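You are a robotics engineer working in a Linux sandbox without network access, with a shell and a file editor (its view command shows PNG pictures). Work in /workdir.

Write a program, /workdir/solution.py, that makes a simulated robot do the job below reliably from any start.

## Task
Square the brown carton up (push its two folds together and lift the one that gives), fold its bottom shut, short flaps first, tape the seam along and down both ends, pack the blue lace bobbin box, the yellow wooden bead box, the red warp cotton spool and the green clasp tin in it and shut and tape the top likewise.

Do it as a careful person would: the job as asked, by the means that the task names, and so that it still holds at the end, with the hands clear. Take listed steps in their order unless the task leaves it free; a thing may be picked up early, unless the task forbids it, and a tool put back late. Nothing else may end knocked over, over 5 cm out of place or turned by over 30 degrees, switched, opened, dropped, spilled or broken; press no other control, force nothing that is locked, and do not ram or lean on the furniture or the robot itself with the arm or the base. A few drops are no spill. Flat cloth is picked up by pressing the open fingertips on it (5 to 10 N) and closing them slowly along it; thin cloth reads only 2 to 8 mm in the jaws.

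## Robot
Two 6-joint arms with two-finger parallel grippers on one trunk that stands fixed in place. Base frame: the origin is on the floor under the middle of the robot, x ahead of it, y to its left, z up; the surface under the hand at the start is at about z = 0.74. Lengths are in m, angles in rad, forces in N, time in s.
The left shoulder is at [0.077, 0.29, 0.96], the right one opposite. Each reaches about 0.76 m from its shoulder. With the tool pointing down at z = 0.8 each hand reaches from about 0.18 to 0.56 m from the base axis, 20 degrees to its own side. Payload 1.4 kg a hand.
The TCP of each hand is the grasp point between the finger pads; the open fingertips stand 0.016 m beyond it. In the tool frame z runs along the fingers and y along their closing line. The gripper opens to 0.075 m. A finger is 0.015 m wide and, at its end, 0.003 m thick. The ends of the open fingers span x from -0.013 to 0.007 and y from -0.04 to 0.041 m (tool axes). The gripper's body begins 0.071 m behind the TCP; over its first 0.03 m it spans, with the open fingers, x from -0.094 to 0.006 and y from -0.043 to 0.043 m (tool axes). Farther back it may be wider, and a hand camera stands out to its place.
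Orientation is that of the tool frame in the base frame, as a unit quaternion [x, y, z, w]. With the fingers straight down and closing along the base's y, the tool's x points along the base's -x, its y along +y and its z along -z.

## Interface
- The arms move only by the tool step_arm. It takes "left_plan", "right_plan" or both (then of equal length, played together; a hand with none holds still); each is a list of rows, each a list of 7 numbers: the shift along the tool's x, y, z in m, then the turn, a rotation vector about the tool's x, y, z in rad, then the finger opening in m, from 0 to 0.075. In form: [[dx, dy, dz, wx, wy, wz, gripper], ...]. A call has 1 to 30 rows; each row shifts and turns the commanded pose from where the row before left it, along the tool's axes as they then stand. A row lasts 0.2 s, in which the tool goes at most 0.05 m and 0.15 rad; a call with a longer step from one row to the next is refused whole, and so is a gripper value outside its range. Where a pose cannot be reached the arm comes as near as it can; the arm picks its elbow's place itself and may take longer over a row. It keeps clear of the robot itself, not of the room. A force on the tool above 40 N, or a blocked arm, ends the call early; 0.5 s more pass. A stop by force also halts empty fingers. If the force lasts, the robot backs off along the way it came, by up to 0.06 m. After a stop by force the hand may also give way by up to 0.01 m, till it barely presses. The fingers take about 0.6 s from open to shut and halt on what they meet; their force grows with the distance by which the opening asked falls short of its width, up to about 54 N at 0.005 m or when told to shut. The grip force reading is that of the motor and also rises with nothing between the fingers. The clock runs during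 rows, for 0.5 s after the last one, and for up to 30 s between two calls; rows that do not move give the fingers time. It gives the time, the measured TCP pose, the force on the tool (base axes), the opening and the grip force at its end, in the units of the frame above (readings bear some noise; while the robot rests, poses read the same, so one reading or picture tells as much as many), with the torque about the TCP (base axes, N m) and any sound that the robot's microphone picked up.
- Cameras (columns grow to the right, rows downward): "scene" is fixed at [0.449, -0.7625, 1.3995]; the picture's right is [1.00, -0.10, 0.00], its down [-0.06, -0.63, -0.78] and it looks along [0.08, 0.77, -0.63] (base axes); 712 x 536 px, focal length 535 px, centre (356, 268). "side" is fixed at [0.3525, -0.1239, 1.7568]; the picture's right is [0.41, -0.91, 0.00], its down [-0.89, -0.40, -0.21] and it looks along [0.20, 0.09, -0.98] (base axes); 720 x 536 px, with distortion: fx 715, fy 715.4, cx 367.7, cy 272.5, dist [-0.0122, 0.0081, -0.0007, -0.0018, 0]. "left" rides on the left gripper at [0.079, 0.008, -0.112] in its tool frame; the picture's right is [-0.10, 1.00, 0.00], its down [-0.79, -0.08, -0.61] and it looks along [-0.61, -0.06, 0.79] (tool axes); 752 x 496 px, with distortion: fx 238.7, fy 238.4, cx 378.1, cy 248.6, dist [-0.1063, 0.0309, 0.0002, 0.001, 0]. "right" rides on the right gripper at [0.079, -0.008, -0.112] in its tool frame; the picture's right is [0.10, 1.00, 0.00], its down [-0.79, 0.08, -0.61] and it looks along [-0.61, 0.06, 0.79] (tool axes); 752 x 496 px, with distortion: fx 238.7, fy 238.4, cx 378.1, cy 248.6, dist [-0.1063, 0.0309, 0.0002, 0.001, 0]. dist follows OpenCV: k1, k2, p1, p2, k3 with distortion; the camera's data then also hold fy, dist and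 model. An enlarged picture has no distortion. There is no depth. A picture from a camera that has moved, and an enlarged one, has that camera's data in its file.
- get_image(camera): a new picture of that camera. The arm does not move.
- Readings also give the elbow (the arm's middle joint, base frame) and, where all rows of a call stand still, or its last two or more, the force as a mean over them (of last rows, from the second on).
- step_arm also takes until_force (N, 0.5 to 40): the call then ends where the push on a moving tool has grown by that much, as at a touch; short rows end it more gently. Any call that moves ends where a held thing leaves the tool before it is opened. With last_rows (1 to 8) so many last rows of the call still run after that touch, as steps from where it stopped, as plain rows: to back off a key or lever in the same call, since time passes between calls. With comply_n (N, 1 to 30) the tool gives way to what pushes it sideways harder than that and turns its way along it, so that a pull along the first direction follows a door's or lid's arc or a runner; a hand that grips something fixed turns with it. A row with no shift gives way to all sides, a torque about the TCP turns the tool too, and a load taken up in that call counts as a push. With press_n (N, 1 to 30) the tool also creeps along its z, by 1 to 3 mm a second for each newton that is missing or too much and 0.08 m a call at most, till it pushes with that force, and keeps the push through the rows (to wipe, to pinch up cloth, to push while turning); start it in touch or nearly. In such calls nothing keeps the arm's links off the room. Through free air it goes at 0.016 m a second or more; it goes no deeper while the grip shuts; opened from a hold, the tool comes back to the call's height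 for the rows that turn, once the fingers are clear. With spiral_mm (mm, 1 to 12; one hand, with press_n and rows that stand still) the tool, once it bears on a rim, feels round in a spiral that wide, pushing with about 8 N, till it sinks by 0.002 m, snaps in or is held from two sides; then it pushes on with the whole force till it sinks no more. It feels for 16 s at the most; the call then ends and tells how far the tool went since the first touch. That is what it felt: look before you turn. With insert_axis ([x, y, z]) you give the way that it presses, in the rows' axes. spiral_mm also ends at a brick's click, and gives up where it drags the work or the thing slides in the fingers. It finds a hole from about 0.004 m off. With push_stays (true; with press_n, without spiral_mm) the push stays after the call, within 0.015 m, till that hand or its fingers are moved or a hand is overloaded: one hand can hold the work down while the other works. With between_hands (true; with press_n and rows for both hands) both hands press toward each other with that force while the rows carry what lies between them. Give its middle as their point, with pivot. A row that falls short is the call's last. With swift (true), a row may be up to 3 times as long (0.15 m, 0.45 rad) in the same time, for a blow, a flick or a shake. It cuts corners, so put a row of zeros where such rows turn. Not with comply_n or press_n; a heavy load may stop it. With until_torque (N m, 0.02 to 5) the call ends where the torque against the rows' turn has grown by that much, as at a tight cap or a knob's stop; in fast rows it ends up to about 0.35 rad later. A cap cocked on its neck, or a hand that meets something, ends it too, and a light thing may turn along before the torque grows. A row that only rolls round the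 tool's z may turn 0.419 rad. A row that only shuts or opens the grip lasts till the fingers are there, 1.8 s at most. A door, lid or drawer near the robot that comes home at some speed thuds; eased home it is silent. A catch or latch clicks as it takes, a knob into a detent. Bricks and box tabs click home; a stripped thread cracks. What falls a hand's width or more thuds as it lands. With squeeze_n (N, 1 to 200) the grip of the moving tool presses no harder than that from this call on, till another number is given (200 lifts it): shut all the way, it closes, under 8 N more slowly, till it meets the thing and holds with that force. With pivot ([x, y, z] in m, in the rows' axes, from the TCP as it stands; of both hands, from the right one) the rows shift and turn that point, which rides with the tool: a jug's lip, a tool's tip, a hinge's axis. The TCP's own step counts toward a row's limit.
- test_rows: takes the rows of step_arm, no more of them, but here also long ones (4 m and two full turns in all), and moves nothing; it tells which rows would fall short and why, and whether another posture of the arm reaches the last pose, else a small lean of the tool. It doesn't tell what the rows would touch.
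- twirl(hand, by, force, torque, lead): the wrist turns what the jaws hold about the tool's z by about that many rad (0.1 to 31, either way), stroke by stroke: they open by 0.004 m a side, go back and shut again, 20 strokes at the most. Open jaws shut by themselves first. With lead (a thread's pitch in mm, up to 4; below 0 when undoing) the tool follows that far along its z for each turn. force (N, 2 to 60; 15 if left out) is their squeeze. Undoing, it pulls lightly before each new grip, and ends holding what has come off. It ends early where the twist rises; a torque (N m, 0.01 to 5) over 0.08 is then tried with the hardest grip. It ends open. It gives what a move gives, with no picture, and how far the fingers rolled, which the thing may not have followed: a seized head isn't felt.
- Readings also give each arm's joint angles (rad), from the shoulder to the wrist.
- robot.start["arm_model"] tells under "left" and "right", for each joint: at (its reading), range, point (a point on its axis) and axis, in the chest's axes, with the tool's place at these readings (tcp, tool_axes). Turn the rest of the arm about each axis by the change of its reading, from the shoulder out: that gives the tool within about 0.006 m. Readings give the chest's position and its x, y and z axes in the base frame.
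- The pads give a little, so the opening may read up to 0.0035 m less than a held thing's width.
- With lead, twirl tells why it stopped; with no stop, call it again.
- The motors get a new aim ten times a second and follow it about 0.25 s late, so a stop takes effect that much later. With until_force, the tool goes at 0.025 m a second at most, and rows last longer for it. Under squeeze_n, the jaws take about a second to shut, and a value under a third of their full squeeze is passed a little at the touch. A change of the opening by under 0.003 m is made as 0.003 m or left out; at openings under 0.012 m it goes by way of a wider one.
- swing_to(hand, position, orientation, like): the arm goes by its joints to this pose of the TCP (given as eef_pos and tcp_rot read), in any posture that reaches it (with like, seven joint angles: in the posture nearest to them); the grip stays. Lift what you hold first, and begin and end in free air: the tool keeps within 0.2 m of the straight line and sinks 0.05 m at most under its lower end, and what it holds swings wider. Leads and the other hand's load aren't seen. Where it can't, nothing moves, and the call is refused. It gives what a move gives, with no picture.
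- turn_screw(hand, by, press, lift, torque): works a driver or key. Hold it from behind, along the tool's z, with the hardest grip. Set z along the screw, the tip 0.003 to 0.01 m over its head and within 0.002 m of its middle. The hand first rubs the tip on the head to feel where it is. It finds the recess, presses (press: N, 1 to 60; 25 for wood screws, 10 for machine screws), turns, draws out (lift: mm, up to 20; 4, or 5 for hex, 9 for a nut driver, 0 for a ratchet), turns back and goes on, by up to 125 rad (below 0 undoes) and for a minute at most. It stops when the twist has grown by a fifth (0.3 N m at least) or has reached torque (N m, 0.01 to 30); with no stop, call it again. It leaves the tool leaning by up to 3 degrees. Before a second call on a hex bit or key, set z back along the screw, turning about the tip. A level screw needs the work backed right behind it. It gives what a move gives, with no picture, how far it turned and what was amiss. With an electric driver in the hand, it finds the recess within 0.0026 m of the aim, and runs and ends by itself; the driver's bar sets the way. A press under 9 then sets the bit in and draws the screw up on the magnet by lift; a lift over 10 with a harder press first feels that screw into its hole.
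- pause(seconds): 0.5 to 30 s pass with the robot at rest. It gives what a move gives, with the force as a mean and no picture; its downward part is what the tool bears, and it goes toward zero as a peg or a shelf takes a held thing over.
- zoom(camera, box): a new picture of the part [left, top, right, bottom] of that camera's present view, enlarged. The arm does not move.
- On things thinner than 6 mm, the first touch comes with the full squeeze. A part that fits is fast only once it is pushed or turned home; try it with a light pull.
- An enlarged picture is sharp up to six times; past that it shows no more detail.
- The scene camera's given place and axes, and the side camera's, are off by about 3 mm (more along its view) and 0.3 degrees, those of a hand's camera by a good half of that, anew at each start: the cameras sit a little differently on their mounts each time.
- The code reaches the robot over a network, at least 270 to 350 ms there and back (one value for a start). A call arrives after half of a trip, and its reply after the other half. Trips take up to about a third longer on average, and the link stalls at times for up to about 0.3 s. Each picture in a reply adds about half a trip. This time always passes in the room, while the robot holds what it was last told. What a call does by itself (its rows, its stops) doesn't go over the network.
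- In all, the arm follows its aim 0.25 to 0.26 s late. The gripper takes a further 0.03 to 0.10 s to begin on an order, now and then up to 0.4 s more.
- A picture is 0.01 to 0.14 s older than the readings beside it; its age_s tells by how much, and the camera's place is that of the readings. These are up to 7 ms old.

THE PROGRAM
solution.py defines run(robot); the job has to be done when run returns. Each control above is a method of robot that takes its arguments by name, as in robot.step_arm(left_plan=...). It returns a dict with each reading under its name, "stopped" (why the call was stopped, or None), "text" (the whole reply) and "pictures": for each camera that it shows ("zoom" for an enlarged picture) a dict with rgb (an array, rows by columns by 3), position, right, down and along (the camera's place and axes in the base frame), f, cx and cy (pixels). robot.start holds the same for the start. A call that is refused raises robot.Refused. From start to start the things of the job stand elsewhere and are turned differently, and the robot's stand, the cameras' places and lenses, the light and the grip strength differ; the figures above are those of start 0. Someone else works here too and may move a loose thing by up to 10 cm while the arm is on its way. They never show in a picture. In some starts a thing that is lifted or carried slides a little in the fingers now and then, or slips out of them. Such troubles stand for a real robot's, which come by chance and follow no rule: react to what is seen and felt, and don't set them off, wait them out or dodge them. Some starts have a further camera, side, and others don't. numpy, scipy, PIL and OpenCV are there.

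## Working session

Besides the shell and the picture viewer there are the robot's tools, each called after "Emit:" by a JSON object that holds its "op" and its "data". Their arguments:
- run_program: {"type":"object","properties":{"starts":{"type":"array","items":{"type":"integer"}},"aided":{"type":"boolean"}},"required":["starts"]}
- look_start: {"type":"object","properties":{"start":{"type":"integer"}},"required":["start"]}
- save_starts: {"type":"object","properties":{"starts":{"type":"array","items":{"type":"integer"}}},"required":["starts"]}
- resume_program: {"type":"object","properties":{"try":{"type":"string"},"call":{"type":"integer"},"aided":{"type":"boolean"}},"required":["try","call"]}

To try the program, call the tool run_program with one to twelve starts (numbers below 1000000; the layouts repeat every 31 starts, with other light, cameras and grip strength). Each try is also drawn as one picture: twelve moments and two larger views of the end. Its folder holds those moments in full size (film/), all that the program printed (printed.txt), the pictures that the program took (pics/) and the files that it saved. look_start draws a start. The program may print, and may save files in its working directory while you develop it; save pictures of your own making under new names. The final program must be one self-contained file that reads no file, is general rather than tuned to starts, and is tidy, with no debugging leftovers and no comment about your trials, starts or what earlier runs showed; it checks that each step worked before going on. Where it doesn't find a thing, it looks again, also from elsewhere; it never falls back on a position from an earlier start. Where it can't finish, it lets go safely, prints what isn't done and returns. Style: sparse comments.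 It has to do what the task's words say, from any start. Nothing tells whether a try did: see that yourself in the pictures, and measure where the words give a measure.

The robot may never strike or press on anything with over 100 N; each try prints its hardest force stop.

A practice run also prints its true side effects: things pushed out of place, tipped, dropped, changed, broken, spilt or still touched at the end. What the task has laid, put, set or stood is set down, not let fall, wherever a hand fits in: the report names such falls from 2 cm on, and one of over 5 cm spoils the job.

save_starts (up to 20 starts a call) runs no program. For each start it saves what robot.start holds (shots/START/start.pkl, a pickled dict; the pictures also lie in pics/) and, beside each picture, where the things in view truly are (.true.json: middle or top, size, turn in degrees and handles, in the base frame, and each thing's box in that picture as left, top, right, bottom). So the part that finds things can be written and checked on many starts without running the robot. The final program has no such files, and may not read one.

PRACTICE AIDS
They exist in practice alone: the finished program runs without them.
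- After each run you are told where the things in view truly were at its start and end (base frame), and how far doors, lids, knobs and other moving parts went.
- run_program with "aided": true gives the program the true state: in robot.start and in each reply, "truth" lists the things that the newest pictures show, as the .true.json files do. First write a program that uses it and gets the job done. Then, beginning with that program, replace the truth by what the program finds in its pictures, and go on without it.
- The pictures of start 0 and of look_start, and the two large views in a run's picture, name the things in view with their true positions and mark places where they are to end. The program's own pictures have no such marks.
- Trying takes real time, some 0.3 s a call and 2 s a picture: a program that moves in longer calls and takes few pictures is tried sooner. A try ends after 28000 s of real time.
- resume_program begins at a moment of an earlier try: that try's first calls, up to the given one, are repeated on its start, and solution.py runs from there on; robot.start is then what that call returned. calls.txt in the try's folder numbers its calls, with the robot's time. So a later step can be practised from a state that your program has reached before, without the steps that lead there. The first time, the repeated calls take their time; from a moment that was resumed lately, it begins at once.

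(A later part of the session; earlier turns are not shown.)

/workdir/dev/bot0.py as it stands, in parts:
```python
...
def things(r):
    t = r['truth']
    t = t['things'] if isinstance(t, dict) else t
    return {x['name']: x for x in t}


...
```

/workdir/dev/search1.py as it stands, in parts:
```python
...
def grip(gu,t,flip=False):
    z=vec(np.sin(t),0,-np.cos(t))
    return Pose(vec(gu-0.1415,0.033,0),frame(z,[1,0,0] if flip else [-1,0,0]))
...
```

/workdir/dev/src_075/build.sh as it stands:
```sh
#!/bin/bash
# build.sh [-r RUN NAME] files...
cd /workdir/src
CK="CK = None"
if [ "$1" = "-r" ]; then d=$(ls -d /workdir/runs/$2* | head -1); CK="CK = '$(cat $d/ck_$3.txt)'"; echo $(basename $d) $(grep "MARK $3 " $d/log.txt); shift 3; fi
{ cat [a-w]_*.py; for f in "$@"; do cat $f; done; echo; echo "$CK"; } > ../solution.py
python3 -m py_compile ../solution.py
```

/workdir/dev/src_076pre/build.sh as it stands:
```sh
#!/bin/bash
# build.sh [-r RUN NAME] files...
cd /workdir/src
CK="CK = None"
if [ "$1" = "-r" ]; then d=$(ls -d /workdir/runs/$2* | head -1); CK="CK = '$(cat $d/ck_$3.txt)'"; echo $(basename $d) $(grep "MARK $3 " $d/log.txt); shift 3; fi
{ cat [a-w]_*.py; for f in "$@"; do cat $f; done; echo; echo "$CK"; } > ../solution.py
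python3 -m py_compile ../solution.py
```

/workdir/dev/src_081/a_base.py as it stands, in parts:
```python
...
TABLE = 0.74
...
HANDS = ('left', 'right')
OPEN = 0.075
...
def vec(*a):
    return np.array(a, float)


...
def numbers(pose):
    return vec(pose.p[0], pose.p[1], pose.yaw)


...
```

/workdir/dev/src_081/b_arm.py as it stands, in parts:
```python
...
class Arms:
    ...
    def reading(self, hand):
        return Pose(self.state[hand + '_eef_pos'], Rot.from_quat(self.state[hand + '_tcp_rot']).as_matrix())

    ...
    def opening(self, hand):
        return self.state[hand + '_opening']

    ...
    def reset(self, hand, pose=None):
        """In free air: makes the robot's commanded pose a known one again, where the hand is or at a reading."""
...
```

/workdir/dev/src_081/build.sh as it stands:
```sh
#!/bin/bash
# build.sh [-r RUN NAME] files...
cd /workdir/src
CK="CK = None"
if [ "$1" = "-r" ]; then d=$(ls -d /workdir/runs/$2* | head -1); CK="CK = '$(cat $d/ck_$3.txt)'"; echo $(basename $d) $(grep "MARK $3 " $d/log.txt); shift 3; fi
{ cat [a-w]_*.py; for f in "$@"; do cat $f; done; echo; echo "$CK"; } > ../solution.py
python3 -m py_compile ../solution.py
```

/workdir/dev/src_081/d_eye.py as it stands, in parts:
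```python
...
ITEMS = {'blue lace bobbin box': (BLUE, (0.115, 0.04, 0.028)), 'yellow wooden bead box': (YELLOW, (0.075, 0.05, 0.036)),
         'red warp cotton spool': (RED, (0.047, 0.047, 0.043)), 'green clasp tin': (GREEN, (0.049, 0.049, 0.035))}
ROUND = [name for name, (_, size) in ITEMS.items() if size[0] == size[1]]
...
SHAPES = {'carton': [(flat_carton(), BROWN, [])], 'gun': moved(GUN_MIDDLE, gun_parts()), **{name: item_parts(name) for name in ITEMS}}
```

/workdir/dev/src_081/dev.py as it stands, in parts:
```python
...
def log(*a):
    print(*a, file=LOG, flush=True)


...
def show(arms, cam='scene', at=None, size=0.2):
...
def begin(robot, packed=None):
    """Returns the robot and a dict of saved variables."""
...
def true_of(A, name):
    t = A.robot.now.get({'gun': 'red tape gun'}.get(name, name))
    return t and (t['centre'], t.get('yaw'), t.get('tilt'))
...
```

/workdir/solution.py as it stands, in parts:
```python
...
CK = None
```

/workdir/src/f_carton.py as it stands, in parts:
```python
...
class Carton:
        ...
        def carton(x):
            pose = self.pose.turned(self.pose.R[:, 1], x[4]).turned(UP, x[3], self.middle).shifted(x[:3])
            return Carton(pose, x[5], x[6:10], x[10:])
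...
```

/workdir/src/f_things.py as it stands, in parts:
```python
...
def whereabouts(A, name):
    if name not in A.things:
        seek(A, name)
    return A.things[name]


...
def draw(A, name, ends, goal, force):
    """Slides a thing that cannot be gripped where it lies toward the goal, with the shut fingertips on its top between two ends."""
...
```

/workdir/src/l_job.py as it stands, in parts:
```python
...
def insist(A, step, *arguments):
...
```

```bash
cd /workdir; grep -n "MARK s8\|MARK s9\|MARK s10\|SETBACK\|plan \|pack " runs/081_start109/log.txt | cut -c1-170 | head -40; sed -n 270,300p runs/081_start109/calls.txt | cut -c1-120; cat src/fake.py | head -70
```

```text
331:== MARK s8 call 272
332:==== STEP 9 pack the blue lace bobbin box t 483.7
338:   plan left blue lace bobbin box [0.46 0.17] [0.44 0.06] [ 0.  0. -0. -0.] [0.0608 0.015 ] 0.02
339:   plan right blue lace bobbin box [0.46 0.17] [0.44 0.06] [34.  0. -0. -0.] [0.0602 0.0114] 0.36
355:   pack blue lace bobbin box [-78.  13.  -7.  -2.] [0.0104 0.1179 0.0113 0.0203] 0.36
362:!!SETBACK pack the blue lace bobbin box has moved
372:   plan left blue lace bobbin box [ 0.46 -0.01] [0.44 0.06] [ 51. -23. -31. -10.] [0.0523 0.0107] 28.23
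373:   plan right blue lace bobbin box [ 0.46 -0.01] [0.44 0.06] [ 52. -22. -29.   4.] [0.0522 0.0086] 28.37
387:   plan left blue lace bobbin box [0.45 0.01] [0.44 0.06] [48. -3. -6.  0.] [0.0547 0.0098] 0.82
388:   plan right blue lace bobbin box [0.45 0.01] [0.44 0.06] [52. -4. -4.  7.] [0.0547 0.009 ] 0.88
403:   pack blue lace bobbin box [-22.  14.  -6.   0.] [0.0106 0.1995 0.0116 0.0167] 0.34
426:== MARK s9 call 366
427:==== STEP 10 pack the yellow wooden bead box t 668.0
433:   plan left yellow wooden bead box [0.6  0.17] [0.42 0.06] [-9.  5. -2.  3.] [0.0738 0.0162] 0.14
434:   plan right yellow wooden bead box [0.6  0.17] [0.42 0.06] [ 57. -20.   1.   7.] [0.0691 0.0081] 5.27
450:   pack yellow wooden bead box [-22.  19.   2.  -3.] [ 0.0105 -0.0406 -0.0108  0.0407] 0.35
470:== MARK s10 call 409
471:==== STEP 11 pack the red warp cotton spool t 751.9
477:   plan left red warp cotton spool [0.62 0.3 ] [0.4  0.06] [19.  0.  0. 11.] [0.0669 0.0181] 0.08
478:   plan right red warp cotton spool [0.62 0.3 ] [0.4  0.06] [ 60.   0.   0. -14.] [0.07   0.0084] 126.35
494:   pack red warp cotton spool [11.  9. -0.  4.] [ 0.0131  0.1132 -0.0089 -0.024 ] 0.17
515:==== STEP 12 pack the green clasp tin t 827.5
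521:   plan left green clasp tin [0.6  0.08] [0.42 0.06] [ 26.   0.   0. -24.] [0.0713 0.018 ] 0.15
522:   plan right green clasp tin [0.6  0.08] [0.42 0.06] [49.  0.  0. -5.] [0.068  0.0177] 0.51
538:   pack green clasp tin [ 9. 29.  4.  4.] [ 0.0116 -0.0949 -0.0008 -0.0627] 0.35
270 476.0 s get_image
271 476.5 s get_image
272 483.7 s step_arm
273 484.9 s step_arm
274 485.2 s get_image
275 485.6 s get_image
276 486.1 s get_image
277 486.5 s get_image
278 500.5 s step_arm
279 504.8 s step_arm
280 505.1 s get_image
281 506.5 s step_arm
282 508.1 s step_arm
283 511.2 s step_arm
284 512.6 s step_arm
285 514.8 s step_arm
286 516.0 s step_arm
287 517.2 s step_arm
288 518.6 s step_arm
289 520.2 s step_arm
290 521.9 s step_arm
291 522.2 s get_image
292 525.0 s step_arm
293 533.3 s step_arm
294 533.6 s get_image
295 537.8 s step_arm
296 539.7 s step_arm
297 540.0 s get_image
298 540.5 s get_image
299 540.9 s get_image
300 541.4 s get_image
"""Dry run of solution.py on a perfect robot: catches typos and reach problems."""
import sys,pickle,json,os,numpy as np
from scipy.spatial.transform import Rotation as Rot
os.makedirs('/tmp/fake'+sys.argv[1],exist_ok=True); os.chdir('/tmp/fake'+sys.argv[1])
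s=int(sys.argv[1]); ns={'__name__':'solution'}
exec(open('/workdir/solution.py').read(),ns)
class R:
    class Refused(Exception): pass
    def __init__(r):
        r.start=pickle.load(open(f'/workdir/shots/{s}/start.pkl','rb'))
        r.start['truth']=[t for c in r.start['pictures'] for t in json.load(open(f'/workdir/shots/{s}/pics/000_{c}.true.json'))['things']]
        r.st={k:v for k,v in r.start.items() if k not in('pictures','truth')}; r.st['text']=''; r.st['stopped']=None; r.st['heard']='rip snap'
        if ns.get('CK'):
            cmd=ns['loads'](ns['zlib'].decompress(ns['base64'].b64decode(ns['CK'])))[1]['sent']
            for h,P in cmd.items(): r.st[h+'_eef_pos']=r.start[h+'_eef_pos']=P.p; r.st[h+'_tcp_rot']=r.start[h+'_tcp_rot']=Rot.from_matrix(P.R).as_quat()
    def step_arm(r,**k):
        for h in('left','right'):
            p=np.array(r.st[h+'_eef_pos']);Q=Rot.from_quat(r.st[h+'_tcp_rot'])
            for w in k.get(h+'_plan',[]):
                assert np.linalg.norm(w[:3])<=.0501 and np.linalg.norm(w[3:6])<=.1501,w
                p=p+Q.apply(w[:3]);Q=Q*Rot.from_rotvec(w[3:6]);r.st[h+'_opening']=w[6]
            r.st[h+'_eef_pos']=p;r.st[h+'_tcp_rot']=Q.as_quat()
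        r.st['time']+=.85+.2*len(k.get('left_plan',k.get('right_plan')))
        return dict(r.st)
    def swing_to(r,**k): return dict(r.st)
    def pause(r,seconds): r.st['time']+=seconds; return dict(r.st)
    def get_image(r,camera): return {'pictures':{camera:r.start['pictures'][camera]},'truth':r.start['truth']}
    def zoom(r,camera,box): return {'pictures':{'zoom':r.start['pictures'][camera]},'truth':r.start['truth']}
ns['Robot'].feel=lambda self,**p:self.move(**p)
ns['FAKE']=True; ns['LAYOUT']=s
exec("""
Carton.fitted=lambda self,*a,**k:setattr(self,'support',1-0.01*abs(self.tilt)*len(k)) or self
Carton.short_flaps_down=lambda self,*a:True
Carton.taped=lambda self,*a:np.ones(3)
spot=lambda *a:True
hub_in_view=check_seat=lambda *a:None
find_packed=lambda A,n,*g:A.packed.update({n:g[0]}) or True
WIDTH=[0]
_take=take
def take(A,hand,name,width,*a):
    WIDTH[0]=width; return _take(A,hand,name,width,*a)
Arms.opening=lambda self,h:self.held[h][1] if h in self.held else self.grip[h] or WIDTH[0]
def calibrate(self,views):
    c=pickle.load(open('/workdir/dev/cal/'+str(LAYOUT)+'.pkl','rb'))
    self.things={n:Pose(*p) for n,p in c['things'].items()}; self.table=c['table']; self.leaflet=[(Pose(p,R),h) for p,R,h in c['leaflet']]
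    BOARD[:]=self.leaflet
BOARD=[]
Robot.calibrate=calibrate
Robot.look=lambda self,*c:[None]
Carton.other_end_=0
LOW_SPOTS=[]
_report=report
def report(self,track,aim):
    _report(self,track,aim)
    for h,t in track.items():
        c=min([clear_of_box(arm_balls(h,p,self.grip[h],self.load[h]),*b) for p in t for b in BOARD]+[1])
        if c<0.02: log('   !!BOARD',h,round(c,3),'call',self.robot.n,t[-1].p)
    if 'left' in track and not self.held:
        for p in track['left']:
            b=placed(p,hand_balls(self.grip['left'])); LOW_SPOTS.append((self.robot.n,b[b[:,2]-b[:,3]<0.79]))
""",ns)
src=open('/workdir/solution.py').read()
exec(src[src.index('def square(A)'):src.index('# ---',src.index('def square(A)'))].replace('0.002 < closer < 0.03','True'),ns)
if len(sys.argv)>2: exec(sys.argv[2],ns)
ns['run'](R())
L=open('log.txt').read().split('\n')
print('\n'.join(l[:150] for l in L if any(w in l for w in ('!!','STEP','plan','stance','pack','places')))); print([l for l in L if l.startswith('#')][-1])
pickle.dump(ns['LOW_SPOTS'],open('low.pkl','wb'))
```

```bash
cd /workdir; sed -n 352,374p runs/081_start109/log.txt | cut -c1-150
cat > src/x_near.py <<'E'


def run(robot):
    A, S = begin(robot, CK)
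    for h in HANDS:
        A.sent[h] = A.reading(h); A.grip[h] = min(OPEN, A.opening(h)); A.reset(h)
    name = list(ITEMS)[0]
    A.things.pop(name)
    try:
        insist(A, pack, name)
    except Stuck as e:
        log('STUCK', e)
    show(A, at=A.carton.middle, size=0.22)
E
cat > src/x_gd.py <<'E'


def run(robot):
    A, S = begin(robot, CK)
    def step(f, *a):
        log('==== STEP', f.__name__, a[:1], A.state['time'])
        insist(A, f, *a)
    def pull(A, goal):
        start = whereabouts(A, 'gun')
        roll = start(SHAPES['gun'][0][0][0])
        draw(A, 'gun', [vec(*roll.mean(axis=0)[:2], roll[:, 2].max() + 0.002)] * 2, goal, 18)
        log('   slid', numbers(start), numbers(A.things['gun']), true_of(A, 'gun'))
    def slide(A, name):
        length, width, height = ITEMS[name][1]
        before = whereabouts(A, name)
        draw(A, name, before([(s * (length - width) / 2, 0, height) for s in (-1, 1)]), vec(0.47, 0.25, TABLE), 8)
        log('   slid', name, numbers(before), numbers(A.things[name]), true_of(A, name))
    try:
        step(get_ready)
        step(pull, A.things['gun'].p + (1, 0, 0))
        step(pull, vec(0.38, -0.44, TABLE))
        for name in ROUND:
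            step(slide, name)
    except Stuck:
        pass
E
cd src; ./build.sh dev.py x_gd.py; timeout 200 python3 fake.py 7 "ns['seek']=lambda A,n:None" | tail; grep -n "draw" /tmp/fake7/log.txt
```

```text
#290 t522 l [431 55 834] e[-1 0 -2|0 0 0] F[-0 -0 -2] o60.5 
   spot blue lace bobbin box [0.435  0.055  0.1374] [0.4346 0.0526 0.1419] 0.82 79 None
#292 t525 l [351 290 971] e[-0 1 -0|-0 1 0] F[2 -0 1] o60.5 
   pack blue lace bobbin box [-78.  13.  -7.  -2.] [0.0104 0.1179 0.0113 0.0203] 0.36
#293 t533 r [422 51 836] e[1 1 -2|0 -0 0] F[-1 -1 1] o64.0 
   spot blue lace bobbin box [0.4346 0.0526 0.1419] [0.4266 0.0315 0.1214] 0.2 18 None
#295 t538 r [353 -289 971] e[2 0 -0|-0 0 0] F[0 -1 -0] o64.0 
#296 t540 l [312 134 991] e[-1 1 1|-0 0 -0] F[0 -0 -1] o60.5 
   spots [(array([0.45 , 0.005]), np.float64(0.25))]
   find blue lace bobbin box [ 0.4619 -0.0129  0.1129] 1 0.47 69
!!SETBACK pack the blue lace bobbin box has moved
#301 t544 l [312 135 993] e[0 0 1|-0 -0 0] F[2 -2 0] o68.3 
#302 t545 l [284 153 1061] e[0 -0 -1|-0 0 -0] F[1 1 -2] o68.3 
#304 t547 r [355 -289 971] e[1 1 -1|-0 0 0] F[-2 -1 -0] o72.2 
#305 t549 r [332 -288 1044] e[2 1 -1|0 -0 0] F[-2 0 -2] o72.2 
#307 t552 l [375 16 975] e[-0 1 -0|0 0 0] F[-0 -0 1] o74.9 
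#307 t552 r [294 -257 986] e[-0 -1 0|-0 0 -0] F[2 -0 3] o74.9 
   carton [ 0.4417 -0.1903  0.1468] [  8.   0.   2.  -3.  -0. -48. -47.  87.  87.  95.  95.] 0.53
   carton [ 0.4417 -0.1902  0.1468] [  8.   0.   2.  -3.  -0. -48. -47.  87.  87.  95.  95.] 0.53
   carton [ 0.4417 -0.1902  0.1467] [  8.   0.   2.  -3.  -0. -48. -47.  87.  87.  95.  95.] 0.53
   plan left blue lace bobbin box [ 0.46 -0.01] [0.44 0.06] [ 51. -23. -31. -10.] [0.0523 0.0107] 28.23
   plan right blue lace bobbin box [ 0.46 -0.01] [0.44 0.06] [ 52. -22. -29.   4.] [0.0522 0.0086] 28.37
#312 t570 r [351 -289 973] e[-0 0 1|-0 -0 1] F[-3 -1 -2] o74.9 Traceback (most recent call last):
  File "/workdir/src/fake.py", line 64, in <module>
    if len(sys.argv)>2: exec(sys.argv[2],ns)
                        ~~~~^^^^^^^^^^^^^^^^
  File "<string>", line 1, in <module>
NameError: name 'ns' is not defined. Did you mean: 'np'?
```

```bash
cd /workdir/src; timeout 200 python3 fake.py 7 "seek=lambda A,n:None" | tail; grep -n "draw" /tmp/fake7/log.txt; ./build.sh -r 081_start109 s8 dev.py x_near.py
```

```text
==== STEP get_ready () 0.0
   places [ 0.45   -0.17    0.0524] [ 0.425  -0.145   0.8029]
==== STEP pull (array([ 1.5108, -0.5327,  0.74  ]),) 24.549999999999997
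==== STEP pull (array([ 0.38, -0.44,  0.74]),) 39.55
==== STEP slide ('red warp cotton spool',) 50.1
==== STEP slide ('green clasp tin',) 61.900000000000006
#21 t70 l [483 287 831] e[0 0 -0|-0 -0 -0] F[-1 0 -1] o0.0 ['']
18:   draw left gun [0.09 0.   0.  ] [ 60.  14. -91.] 0.20700993211825275 1633.18
19:   draw right gun [0.09 0.   0.  ] [ 32.  13. -36.] 0.5311432864820468 0.37
26:   draw left gun [-0.073  0.052  0.   ] [ 60.  12. -91.] 0.3071796550344299 1102.7
27:   draw right gun [-0.073  0.052  0.   ] [22. -2.  1.] 0.504522301264734 0.15
33:   draw left red warp cotton spool [-0.019  0.088  0.   ] [24. -2.  7.] 0.4947347649906988 0.18
34:   draw right red warp cotton spool [-0.019  0.088  0.   ] [ 25. -13.  46.] 0.4989752769686822 0.27
41:   draw left green clasp tin [0.037 0.082 0.   ] [0. 0. 0.] 0.5001825094255411 0.0
42:   draw right green clasp tin [0.037 0.082 0.   ] [ 57.  18. -77.] 0.5032308617150393 1.22
081_start109 == MARK s8 call 272
```

Emit:
{"op": "resume_program", "data": {"try": "081_start109", "call": 305, "aided": true}}

```text
start 109: the program ran to its end; ended at 654 s after 59 calls; force stops 0; side effects: none; picture: runs/084_start109/film.png
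truly, at the start (base frame, m): blue lace bobbin box middle [0.455, 0.167, 0.754], turned -130.0 degrees; brown carton inside top [0.469, -0.103, 0.813], turned -94.0 degrees; yellow wooden bead box middle [0.603, 0.169, 0.758], turned -123.0 degrees; red warp cotton spool middle [0.616, 0.296, 0.761], turned 109.0 degrees; green clasp tin middle [0.603, 0.075, 0.757], turned -155.0 degrees; brown carton front bottom flap middle [0.429, -0.1, 0.741], turned to 0.0 degrees (shut 90.0, open 0.0); brown carton left bottom flap middle [0.434, -0.07, 0.747], turned to 0.0 degrees (shut 90.0, open 0.0); brown carton back bottom flap middle [0.419, -0.239, 0.75], turned to 0.0 degrees (shut 90.0, open 0.0); brown carton left wall middle [0.516, -0.076, 0.747], turned to 2.0 degrees (shut 90.0, open 0.0); brown carton back wall middle [0.504, -0.245, 0.75], turned to 178.0 degrees (shut 90.0, open 0.0); brown carton left top flap middle [0.598, -0.082, 0.747], turned to 0.0 degrees (shut 90.0, open 0.0); door lever middle [0.239, 0.522, 1.021], turned to -0.0 degrees (shut 0.0, open 40.0); brown carton front top flap middle [0.599, -0.112, 0.741], turned to 0.0 degrees (shut 90.0, open 0.0); brown carton back top flap middle [0.589, -0.252, 0.75], turned to 0.0 degrees (shut 90.0, open 0.0)
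truly, at the end (base frame, m): brown carton middle [0.522, -0.179, 0.791], turned -83.0 degrees; blue lace bobbin box middle [0.486, -0.171, 0.76], turned -82.0 degrees; brown carton inside top [0.451, -0.187, 0.747], turned -83.0 degrees; yellow wooden bead box middle [0.603, 0.169, 0.758], turned -123.0 degrees; red warp cotton spool middle [0.616, 0.296, 0.761], turned 109.0 degrees; green clasp tin middle [0.603, 0.075, 0.757], turned -155.0 degrees; brown carton back top flap middle [0.381, -0.202, 0.877], turned to 1.3 degrees (shut 90.0, open 0.0); brown carton front top flap middle [0.523, -0.178, 0.877], turned to -1.3 degrees (shut 90.0, open 0.0); brown carton left top flap middle [0.434, -0.064, 0.862], turned to -46.3 degrees (shut 90.0, open 0.0); brown carton right top flap middle [0.468, -0.316, 0.863], turned to -45.9 degrees (shut 90.0, open 0.0); brown carton back wall middle [0.381, -0.203, 0.791], turned to 92.8 degrees (shut 90.0, open 0.0); brown carton left wall middle [0.439, -0.09, 0.791], turned to 87.2 degrees (shut 90.0, open 0.0); brown carton right wall middle [0.464, -0.291, 0.791], turned to 87.2 degrees (shut 90.0, open 0.0); brown carton left bottom flap middle [0.445, -0.125, 0.745], turned to 89.9 degrees (shut 90.0, open 0.0); brown carton back bottom flap middle [0.416, -0.198, 0.742], turned to 90.0 degrees (shut 90.0, open 0.0); brown carton front bottom flap middle [0.487, -0.183, 0.742], turned to 90.3 degrees (shut 90.0, open 0.0)
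truly, parts that move: brown carton front bottom flap turns from 90 (shut) to 0 (open) degrees: 0 at the start, 0 to 90.5 on the way, 90.3 at the end; brown carton left bottom flap turns from 90 (shut) to 0 (open) degrees: 0 at the start, -0.1 to 157.9 on the way, 89.9 at the end; brown carton back bottom flap turns from 90 (shut) to 0 (open) degrees: 0 at the start, -30.1 to 90.4 on the way, 90 at the end; brown carton left wall turns from 90 (shut) to 0 (open) degrees: 2 at the start, 2 to 135 on the way, 87.2 at the end; brown carton back wall turns from 90 (shut) to 0 (open) degrees: 178 at the start, 45 to 178 on the way, 92.8 at the end; brown carton left top flap turns from 90 (shut) to 0 (open) degrees: 0 at the start, -89.2 to 4.5 on the way, -46.3 at the end; door lever turns from 0 (shut) to 40 (open) degrees: -0 at the start, -0 to -0 on the way, -0 at the end; brown carton front top flap turns from 90 (shut) to 0 (open) degrees: 0 at the start, -3.4 to 1.9 on the way, -1.3 at the end
```

```bash
cd /workdir; cut -c1-190 runs/084_start109/log.txt | head -70; cat runs/084_start109/printed.txt; cd src; ./build.sh dev.py x_gd.py
```

```text
#275 t553 l [376 16 975] e[-0 2 0|0 0 1] F[-2 1 1] o74.9 
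#275 t553 r [296 -256 986] e[-1 -1 -0|-0 0 -0] F[2 0 2] o74.9 
   carton [ 0.4418 -0.1901  0.1475] [  8.   0.   2.  -3.  -0. -48. -47.  87.  87.  95.  95.] 0.54
   carton [ 0.4418 -0.1902  0.1476] [  8.   0.   2.  -3.  -0. -48. -47.  87.  87.  95.  95.] 0.54
   carton [ 0.4418 -0.1901  0.1476] [  8.   0.   2.  -3.  -0. -48. -47.  87.  87.  95.  95.] 0.54
   TRUE  [ 0.442  -0.1905  0.791 ] 8 bb=90 bt=1 bw=93 fb=90 ft=-1 lb=92 lt=-46 lw=87 rb=90 rt=-46 rw=87
#280 t559 l [353 289 972] e[2 0 1|-0 -0 -0] F[2 -0 2] o74.9 
#281 t562 r [446 -215 963] e[0 -1 1|0 -0 -0] F[-5 -1 -1] o74.9 
   carton [ 0.4425 -0.1895  0.1485] [  9.  -0.   3.  -2.   1. -48. -48.  87.  87.  95.  95.] 0.55
#286 t570 r [351 -289 972] e[-0 -0 0|-0 0 1] F[2 0 1] o74.9 
#287 t572 l [338 221 990] e[-1 1 -1|-0 0 0] F[2 0 2] o74.9 
   spots [(array([0.455, 0.005]), np.float64(0.25))]
   find blue lace bobbin box [ 0.4627 -0.0127  0.1154] 1 0.46 68
   plan left blue lace bobbin box [ 0.46 -0.01] [0.44 0.06] [ -0. -15.   0.] [0.0552 0.0081] 1.12
   plan right blue lace bobbin box [ 0.46 -0.01] [0.44 0.06] [ 19. -15.   3.] [0.0528 0.008 ] 1.71
   !!route left 1 0.004 [0.    0.247]
#292 t589 l [460 8 843] e[2 -1 3|0 -1 -0] F[-6 4 0] o55.0 
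   spot blue lace bobbin box [ 0.4627 -0.0127  0.1154] [ 0.4613 -0.0145  0.1187] 0.75 71 ([0.462, -0.014, 0.754], -173.0, 0)
#294 t590 l [457 -4 804] e[0 -0 3|0 -0 -0] F[-6 4 0] o55.0 
#295 t592 l [457 -13 768] e[-1 -0 2|0 -0 -0] F[-4 3 2] o55.0 
#296 t594 l [458 -14 768] e[0 -1 3|0 -0 -0] F[5 -3 3] o43.3 
#297 t596 l [457 -12 831] e[-1 0 -2|0 0 -0] F[0 0 -2] o43.3 
#298 t597 l [431 54 833] e[-1 -0 -0|0 0 -0] F[-3 2 -1] o43.3 
#299 t598 l [431 54 792] e[-1 -1 4|0 -0 -0] F[-1 0 1] o43.3 
#300 t600 l [431 54 780] e[-1 -1 3|0 -0 -0] F[-0 -1 1] o43.3 
#301 t601 l [431 54 772] e[-1 -1 5|-0 0 -0] F[1 -0 6] o43.3 
#302 t602 l [431 55 769] e[-1 0 2|0 0 -0] F[1 0 0] o55.4 
#303 t604 l [434 55 841] e[1 0 -2|0 0 -0] F[3 -1 -2] o55.4 
   spot blue lace bobbin box [0.435  0.055  0.1449] [0.4343 0.0565 0.148 ] 0.84 78 ([0.434, 0.054, 0.754], -171.0, 0)
#305 t607 l [352 289 972] e[1 -0 1|-0 1 0] F[2 -1 2] o55.4 
   pack blue lace bobbin box [-31.  16.  -6.  -3.] [0.0103 0.2069 0.008  0.02  ] 0.39
#306 t616 r [423 56 840] e[-2 1 3|0 -0 0] F[1 2 1] o64.0 
   spot blue lace bobbin box [0.4343 0.0565 0.148 ] [0.4342 0.0547 0.1425] 0.89 83 ([0.434, 0.054, 0.754], -171.0, 0)
#308 t618 r [433 55 800] e[-2 0 2|-0 -0 -0] F[-0 0 1] o64.0 
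#309 t620 r [446 56 765] e[0 -0 2|-0 -0 -0] F[-7 -4 2] o64.0 
#310 t623 r [446 56 765] e[0 0 2|-0 -0 -0] F[4 4 2] o39.4 
#311 t624 r [444 54 852] e[0 -2 -3|-0 0 -0] F[3 3 -1] o39.4 
#312 t629 r [442 -159 970] e[-2 -1 2|-0 0 -0] F[-0 1 1] o39.4 
   carton [ 0.4449 -0.1992  0.1122] [  6.  -0.   3.  -2.   1. -42. -48.  87.  87.  95.  95.] 0.58
#317 t634 r [447 -168 825] e[-1 -0 2|-0 0 0] F[0 -1 -0] o39.4 
#318 t635 r [448 -169 790] e[0 -1 3|-0 0 0] F[-1 0 1] o39.4 
   lowering [ 0.0001 -0.0005  0.0029]
#319 t637 r [447 -167 774] e[-1 1 3|0 0 0] F[2 0 5] o39.4 
#320 t639 r [447 -166 774] e[-0 2 3|1 0 0] F[1 0 1] o46.4 
#321 t640 r [444 -177 810] e[0 2 -1|0 -0 -0] F[4 2 -1] o46.4 
#322 t642 r [418 -184 823] e[1 1 1|0 -0 0] F[-4 -2 0] o0.0 
#323 t644 r [417 -184 775] e[0 1 1|0 -0 0] F[-1 -1 1] o0.0 
#324 t647 r [442 -183 820] e[0 -1 -1|-0 -0 0] F[-2 -0 -2] o0.0 
#325 t649 r [447 -170 966] e[-1 -2 -2|-0 -0 0] F[-0 -0 -2] o0.0 
#326 t651 r [446 -169 968] e[-1 -1 0|-0 -0 0] F[-0 0 1] o74.9 
   carton [ 0.4513 -0.1897  0.1209] [  7.  -0.   3.  -3.   2. -46. -48.  87.  87.  95.  95.] 0.63
   packed blue lace bobbin box [0.0373 0.0149 1.5784] 0.83 88 ([0.486, -0.171, 0.76], -82.0, 0)
   PIC331 bb=90 bt=1 bw=93 fb=90 ft=-1 lb=90 lt=-46 lw=87 rt=-46 rw=87 carton[0.522, -0.179, 0.791] -83.0 90
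```

Emit:
{"op": "run_program", "data": {"starts": [7,44], "aided": true}}

```text
start 7: the program ran to its end; ended at 143 s after 53 calls; force stops 0; side effects: none; picture: runs/085_start7/film.png
truly, at the start (base frame, m): blue lace bobbin box middle [0.33, 0.065, 0.754], turned -85.0 degrees; brown carton inside top [0.45, -0.15, 0.813], turned -90.0 degrees; yellow wooden bead box middle [0.613, 0.13, 0.758], turned 71.0 degrees; red warp cotton spool middle [0.526, -0.003, 0.761], turned 175.0 degrees; green clasp tin middle [0.459, 0.214, 0.757], turned 23.0 degrees; brown carton left bottom flap middle [0.413, -0.12, 0.747], turned to 0.0 degrees (shut 90.0, open 0.0); brown carton front bottom flap middle [0.41, -0.15, 0.741], turned to 0.0 degrees (shut 90.0, open 0.0); brown carton back bottom flap middle [0.409, -0.29, 0.75], turned to 0.0 degrees (shut 90.0, open 0.0); brown carton left wall middle [0.495, -0.12, 0.747], turned to 2.0 degrees (shut 90.0, open 0.0); brown carton right bottom flap middle [0.413, -0.32, 0.744], turned to -0.0 degrees (shut 90.0, open 0.0); brown carton back wall middle [0.495, -0.29, 0.75], turned to 178.0 degrees (shut 90.0, open 0.0); brown carton right wall middle [0.495, -0.32, 0.744], turned to 2.0 degrees (shut 90.0, open 0.0); brown carton left top flap middle [0.577, -0.12, 0.747], turned to 0.0 degrees (shut 90.0, open 0.0); brown carton front top flap middle [0.58, -0.15, 0.741], turned to 0.0 degrees (shut 90.0, open 0.0); brown carton back top flap middle [0.58, -0.29, 0.75], turned to 0.0 degrees (shut 90.0, open 0.0); brown carton right top flap middle [0.577, -0.32, 0.744], turned to -0.0 degrees (shut 90.0, open 0.0)
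truly, at the end (base frame, m): brown carton middle [0.495, -0.15, 0.741], turned -90.0 degrees; blue lace bobbin box middle [0.33, 0.065, 0.754], turned -85.0 degrees; brown carton inside top [0.45, -0.15, 0.813], turned -90.0 degrees; yellow wooden bead box middle [0.613, 0.13, 0.758], turned 71.0 degrees; red warp cotton spool middle [0.517, 0.076, 0.761], turned 176.0 degrees; green clasp tin middle [0.49, 0.288, 0.758], turned 23.0 degrees; brown carton back bottom flap middle [0.409, -0.29, 0.75], turned to 0.0 degrees (shut 90.0, open 0.0); brown carton right bottom flap middle [0.413, -0.32, 0.744], turned to -0.0 degrees (shut 90.0, open 0.0); brown carton back wall middle [0.495, -0.29, 0.75], turned to 178.0 degrees (shut 90.0, open 0.0); door lever middle [0.189, 0.472, 1.021], turned to -0.0 degrees (shut 0.0, open 40.0); brown carton right wall middle [0.495, -0.32, 0.744], turned to 2.0 degrees (shut 90.0, open 0.0); brown carton front bottom flap middle [0.41, -0.15, 0.741], turned to 0.0 degrees (shut 90.0, open 0.0); brown carton left bottom flap middle [0.413, -0.12, 0.747], turned to 0.0 degrees (shut 90.0, open 0.0); brown carton left wall middle [0.495, -0.12, 0.747], turned to 2.0 degrees (shut 90.0, open 0.0); brown carton back top flap middle [0.58, -0.29, 0.75], turned to 0.0 degrees (shut 90.0, open 0.0); brown carton right top flap middle [0.577, -0.32, 0.744], turned to -0.0 degrees (shut 90.0, open 0.0)
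truly, parts that move: brown carton left bottom flap turns from 90 (shut) to 0 (open) degrees: 0 at the start, 0 to 0 on the way, 0 at the end; brown carton front bottom flap turns from 90 (shut) to 0 (open) degrees: 0 at the start, 0 to 0 on the way, 0 at the end; brown carton back bottom flap turns from 90 (shut) to 0 (open) degrees: 0 at the start, 0 to 0 on the way, 0 at the end; brown carton left wall turns from 90 (shut) to 0 (open) degrees: 2 at the start, 2 to 2 on the way, 2 at the end; brown carton right bottom flap turns from 90 (shut) to 0 (open) degrees: -0 at the start, -0 to -0 on the way, -0 at the end; brown carton back wall turns from 90 (shut) to 0 (open) degrees: 178 at the start, 178 to 178 on the way, 178 at the end; brown carton right wall turns from 90 (shut) to 0 (open) degrees: 2 at the start, 2 to 2 on the way, 2 at the end; brown carton left top flap turns from 90 (shut) to 0 (open) degrees: 0 at the start, 0 to 0 on the way, 0 at the end

start 44: the program ran to its end; ended at 141 s after 53 calls; force stops 0; side effects: none; picture: runs/085_start44/film.png
truly, at the start (base frame, m): brown carton middle [0.484, -0.016, 0.741], turned -96.0 degrees; blue lace bobbin box middle [0.739, 0.235, 0.754], turned -136.0 degrees; brown carton inside top [0.44, -0.012, 0.813], turned -96.0 degrees; yellow wooden bead box middle [0.546, 0.38, 0.758], turned 141.0 degrees; red warp cotton spool middle [0.361, 0.244, 0.761], turned 152.0 degrees; green clasp tin middle [0.569, 0.167, 0.757], turned -127.0 degrees; brown carton front bottom flap middle [0.399, -0.008, 0.741], turned to 0.0 degrees (shut 90.0, open 0.0); brown carton left bottom flap middle [0.406, 0.022, 0.747], turned to 0.0 degrees (shut 90.0, open 0.0); brown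 carton back bottom flap middle [0.385, -0.147, 0.75], turned to 0.0 degrees (shut 90.0, open 0.0); brown carton right bottom flap middle [0.386, -0.177, 0.744], turned to -0.0 degrees (shut 90.0, open 0.0); brown carton left wall middle [0.487, 0.014, 0.747], turned to 2.0 degrees (shut 90.0, open 0.0); brown carton back wall middle [0.47, -0.155, 0.75], turned to 178.0 degrees (shut 90.0, open 0.0); brown carton right wall middle [0.468, -0.185, 0.744], turned to 2.0 degrees (shut 90.0, open 0.0); brown carton left top flap middle [0.569, 0.006, 0.747], turned to 0.0 degrees (shut 90.0, open 0.0); brown carton front top flap middle [0.569, -0.024, 0.741], turned to 0.0 degrees (shut 90.0, open 0.0); brown carton back top flap middle [0.556, -0.164, 0.75], turned to 0.0 degrees (shut 90.0, open 0.0)
truly, at the end (base frame, m): brown carton middle [0.484, -0.016, 0.741], turned -96.0 degrees; blue lace bobbin box middle [0.739, 0.235, 0.754], turned -136.0 degrees; brown carton inside top [0.44, -0.012, 0.813], turned -96.0 degrees; yellow wooden bead box middle [0.546, 0.38, 0.758], turned 141.0 degrees; red warp cotton spool middle [0.444, 0.243, 0.761], turned 151.0 degrees; green clasp tin middle [0.527, 0.199, 0.758], turned -127.0 degrees; brown carton right bottom flap middle [0.386, -0.177, 0.744], turned to -0.0 degrees (shut 90.0, open 0.0); brown carton back bottom flap middle [0.385, -0.147, 0.75], turned to 0.0 degrees (shut 90.0, open 0.0); brown carton right wall middle [0.468, -0.185, 0.744], turned to 2.0 degrees (shut 90.0, open 0.0); brown carton back wall middle [0.47, -0.155, 0.75], turned to 178.0 degrees (shut 90.0, open 0.0); brown carton left bottom flap middle [0.406, 0.022, 0.747], turned to 0.0 degrees (shut 90.0, open 0.0); brown carton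 left wall middle [0.487, 0.014, 0.747], turned to 2.0 degrees (shut 90.0, open 0.0); brown carton right top flap middle [0.549, -0.193, 0.744], turned to -0.0 degrees (shut 90.0, open 0.0); brown carton back top flap middle [0.556, -0.164, 0.75], turned to 0.0 degrees (shut 90.0, open 0.0); red tape gun middle [0.543, -0.435, 0.769], turned -8.0 degrees; brown carton front bottom flap middle [0.399, -0.008, 0.741], turned to 0.0 degrees (shut 90.0, open 0.0)
truly, parts that move: brown carton front bottom flap turns from 90 (shut) to 0 (open) degrees: 0 at the start, 0 to 0 on the way, 0 at the end; brown carton left bottom flap turns from 90 (shut) to 0 (open) degrees: 0 at the start, 0 to 0 on the way, 0 at the end; brown carton back bottom flap turns from 90 (shut) to 0 (open) degrees: 0 at the start, 0 to 0 on the way, 0 at the end; brown carton right bottom flap turns from 90 (shut) to 0 (open) degrees: -0 at the start, -0 to -0 on the way, -0 at the end; brown carton left wall turns from 90 (shut) to 0 (open) degrees: 2 at the start, 2 to 2 on the way, 2 at the end; brown carton back wall turns from 90 (shut) to 0 (open) degrees: 178 at the start, 178 to 178 on the way, 178 at the end; brown carton right wall turns from 90 (shut) to 0 (open) degrees: 2 at the start, 2 to 2 on the way, 2 at the end; brown carton left top flap turns from 90 (shut) to 0 (open) degrees: 0 at the start, 0 to 0 on the way, 0 at the end
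```

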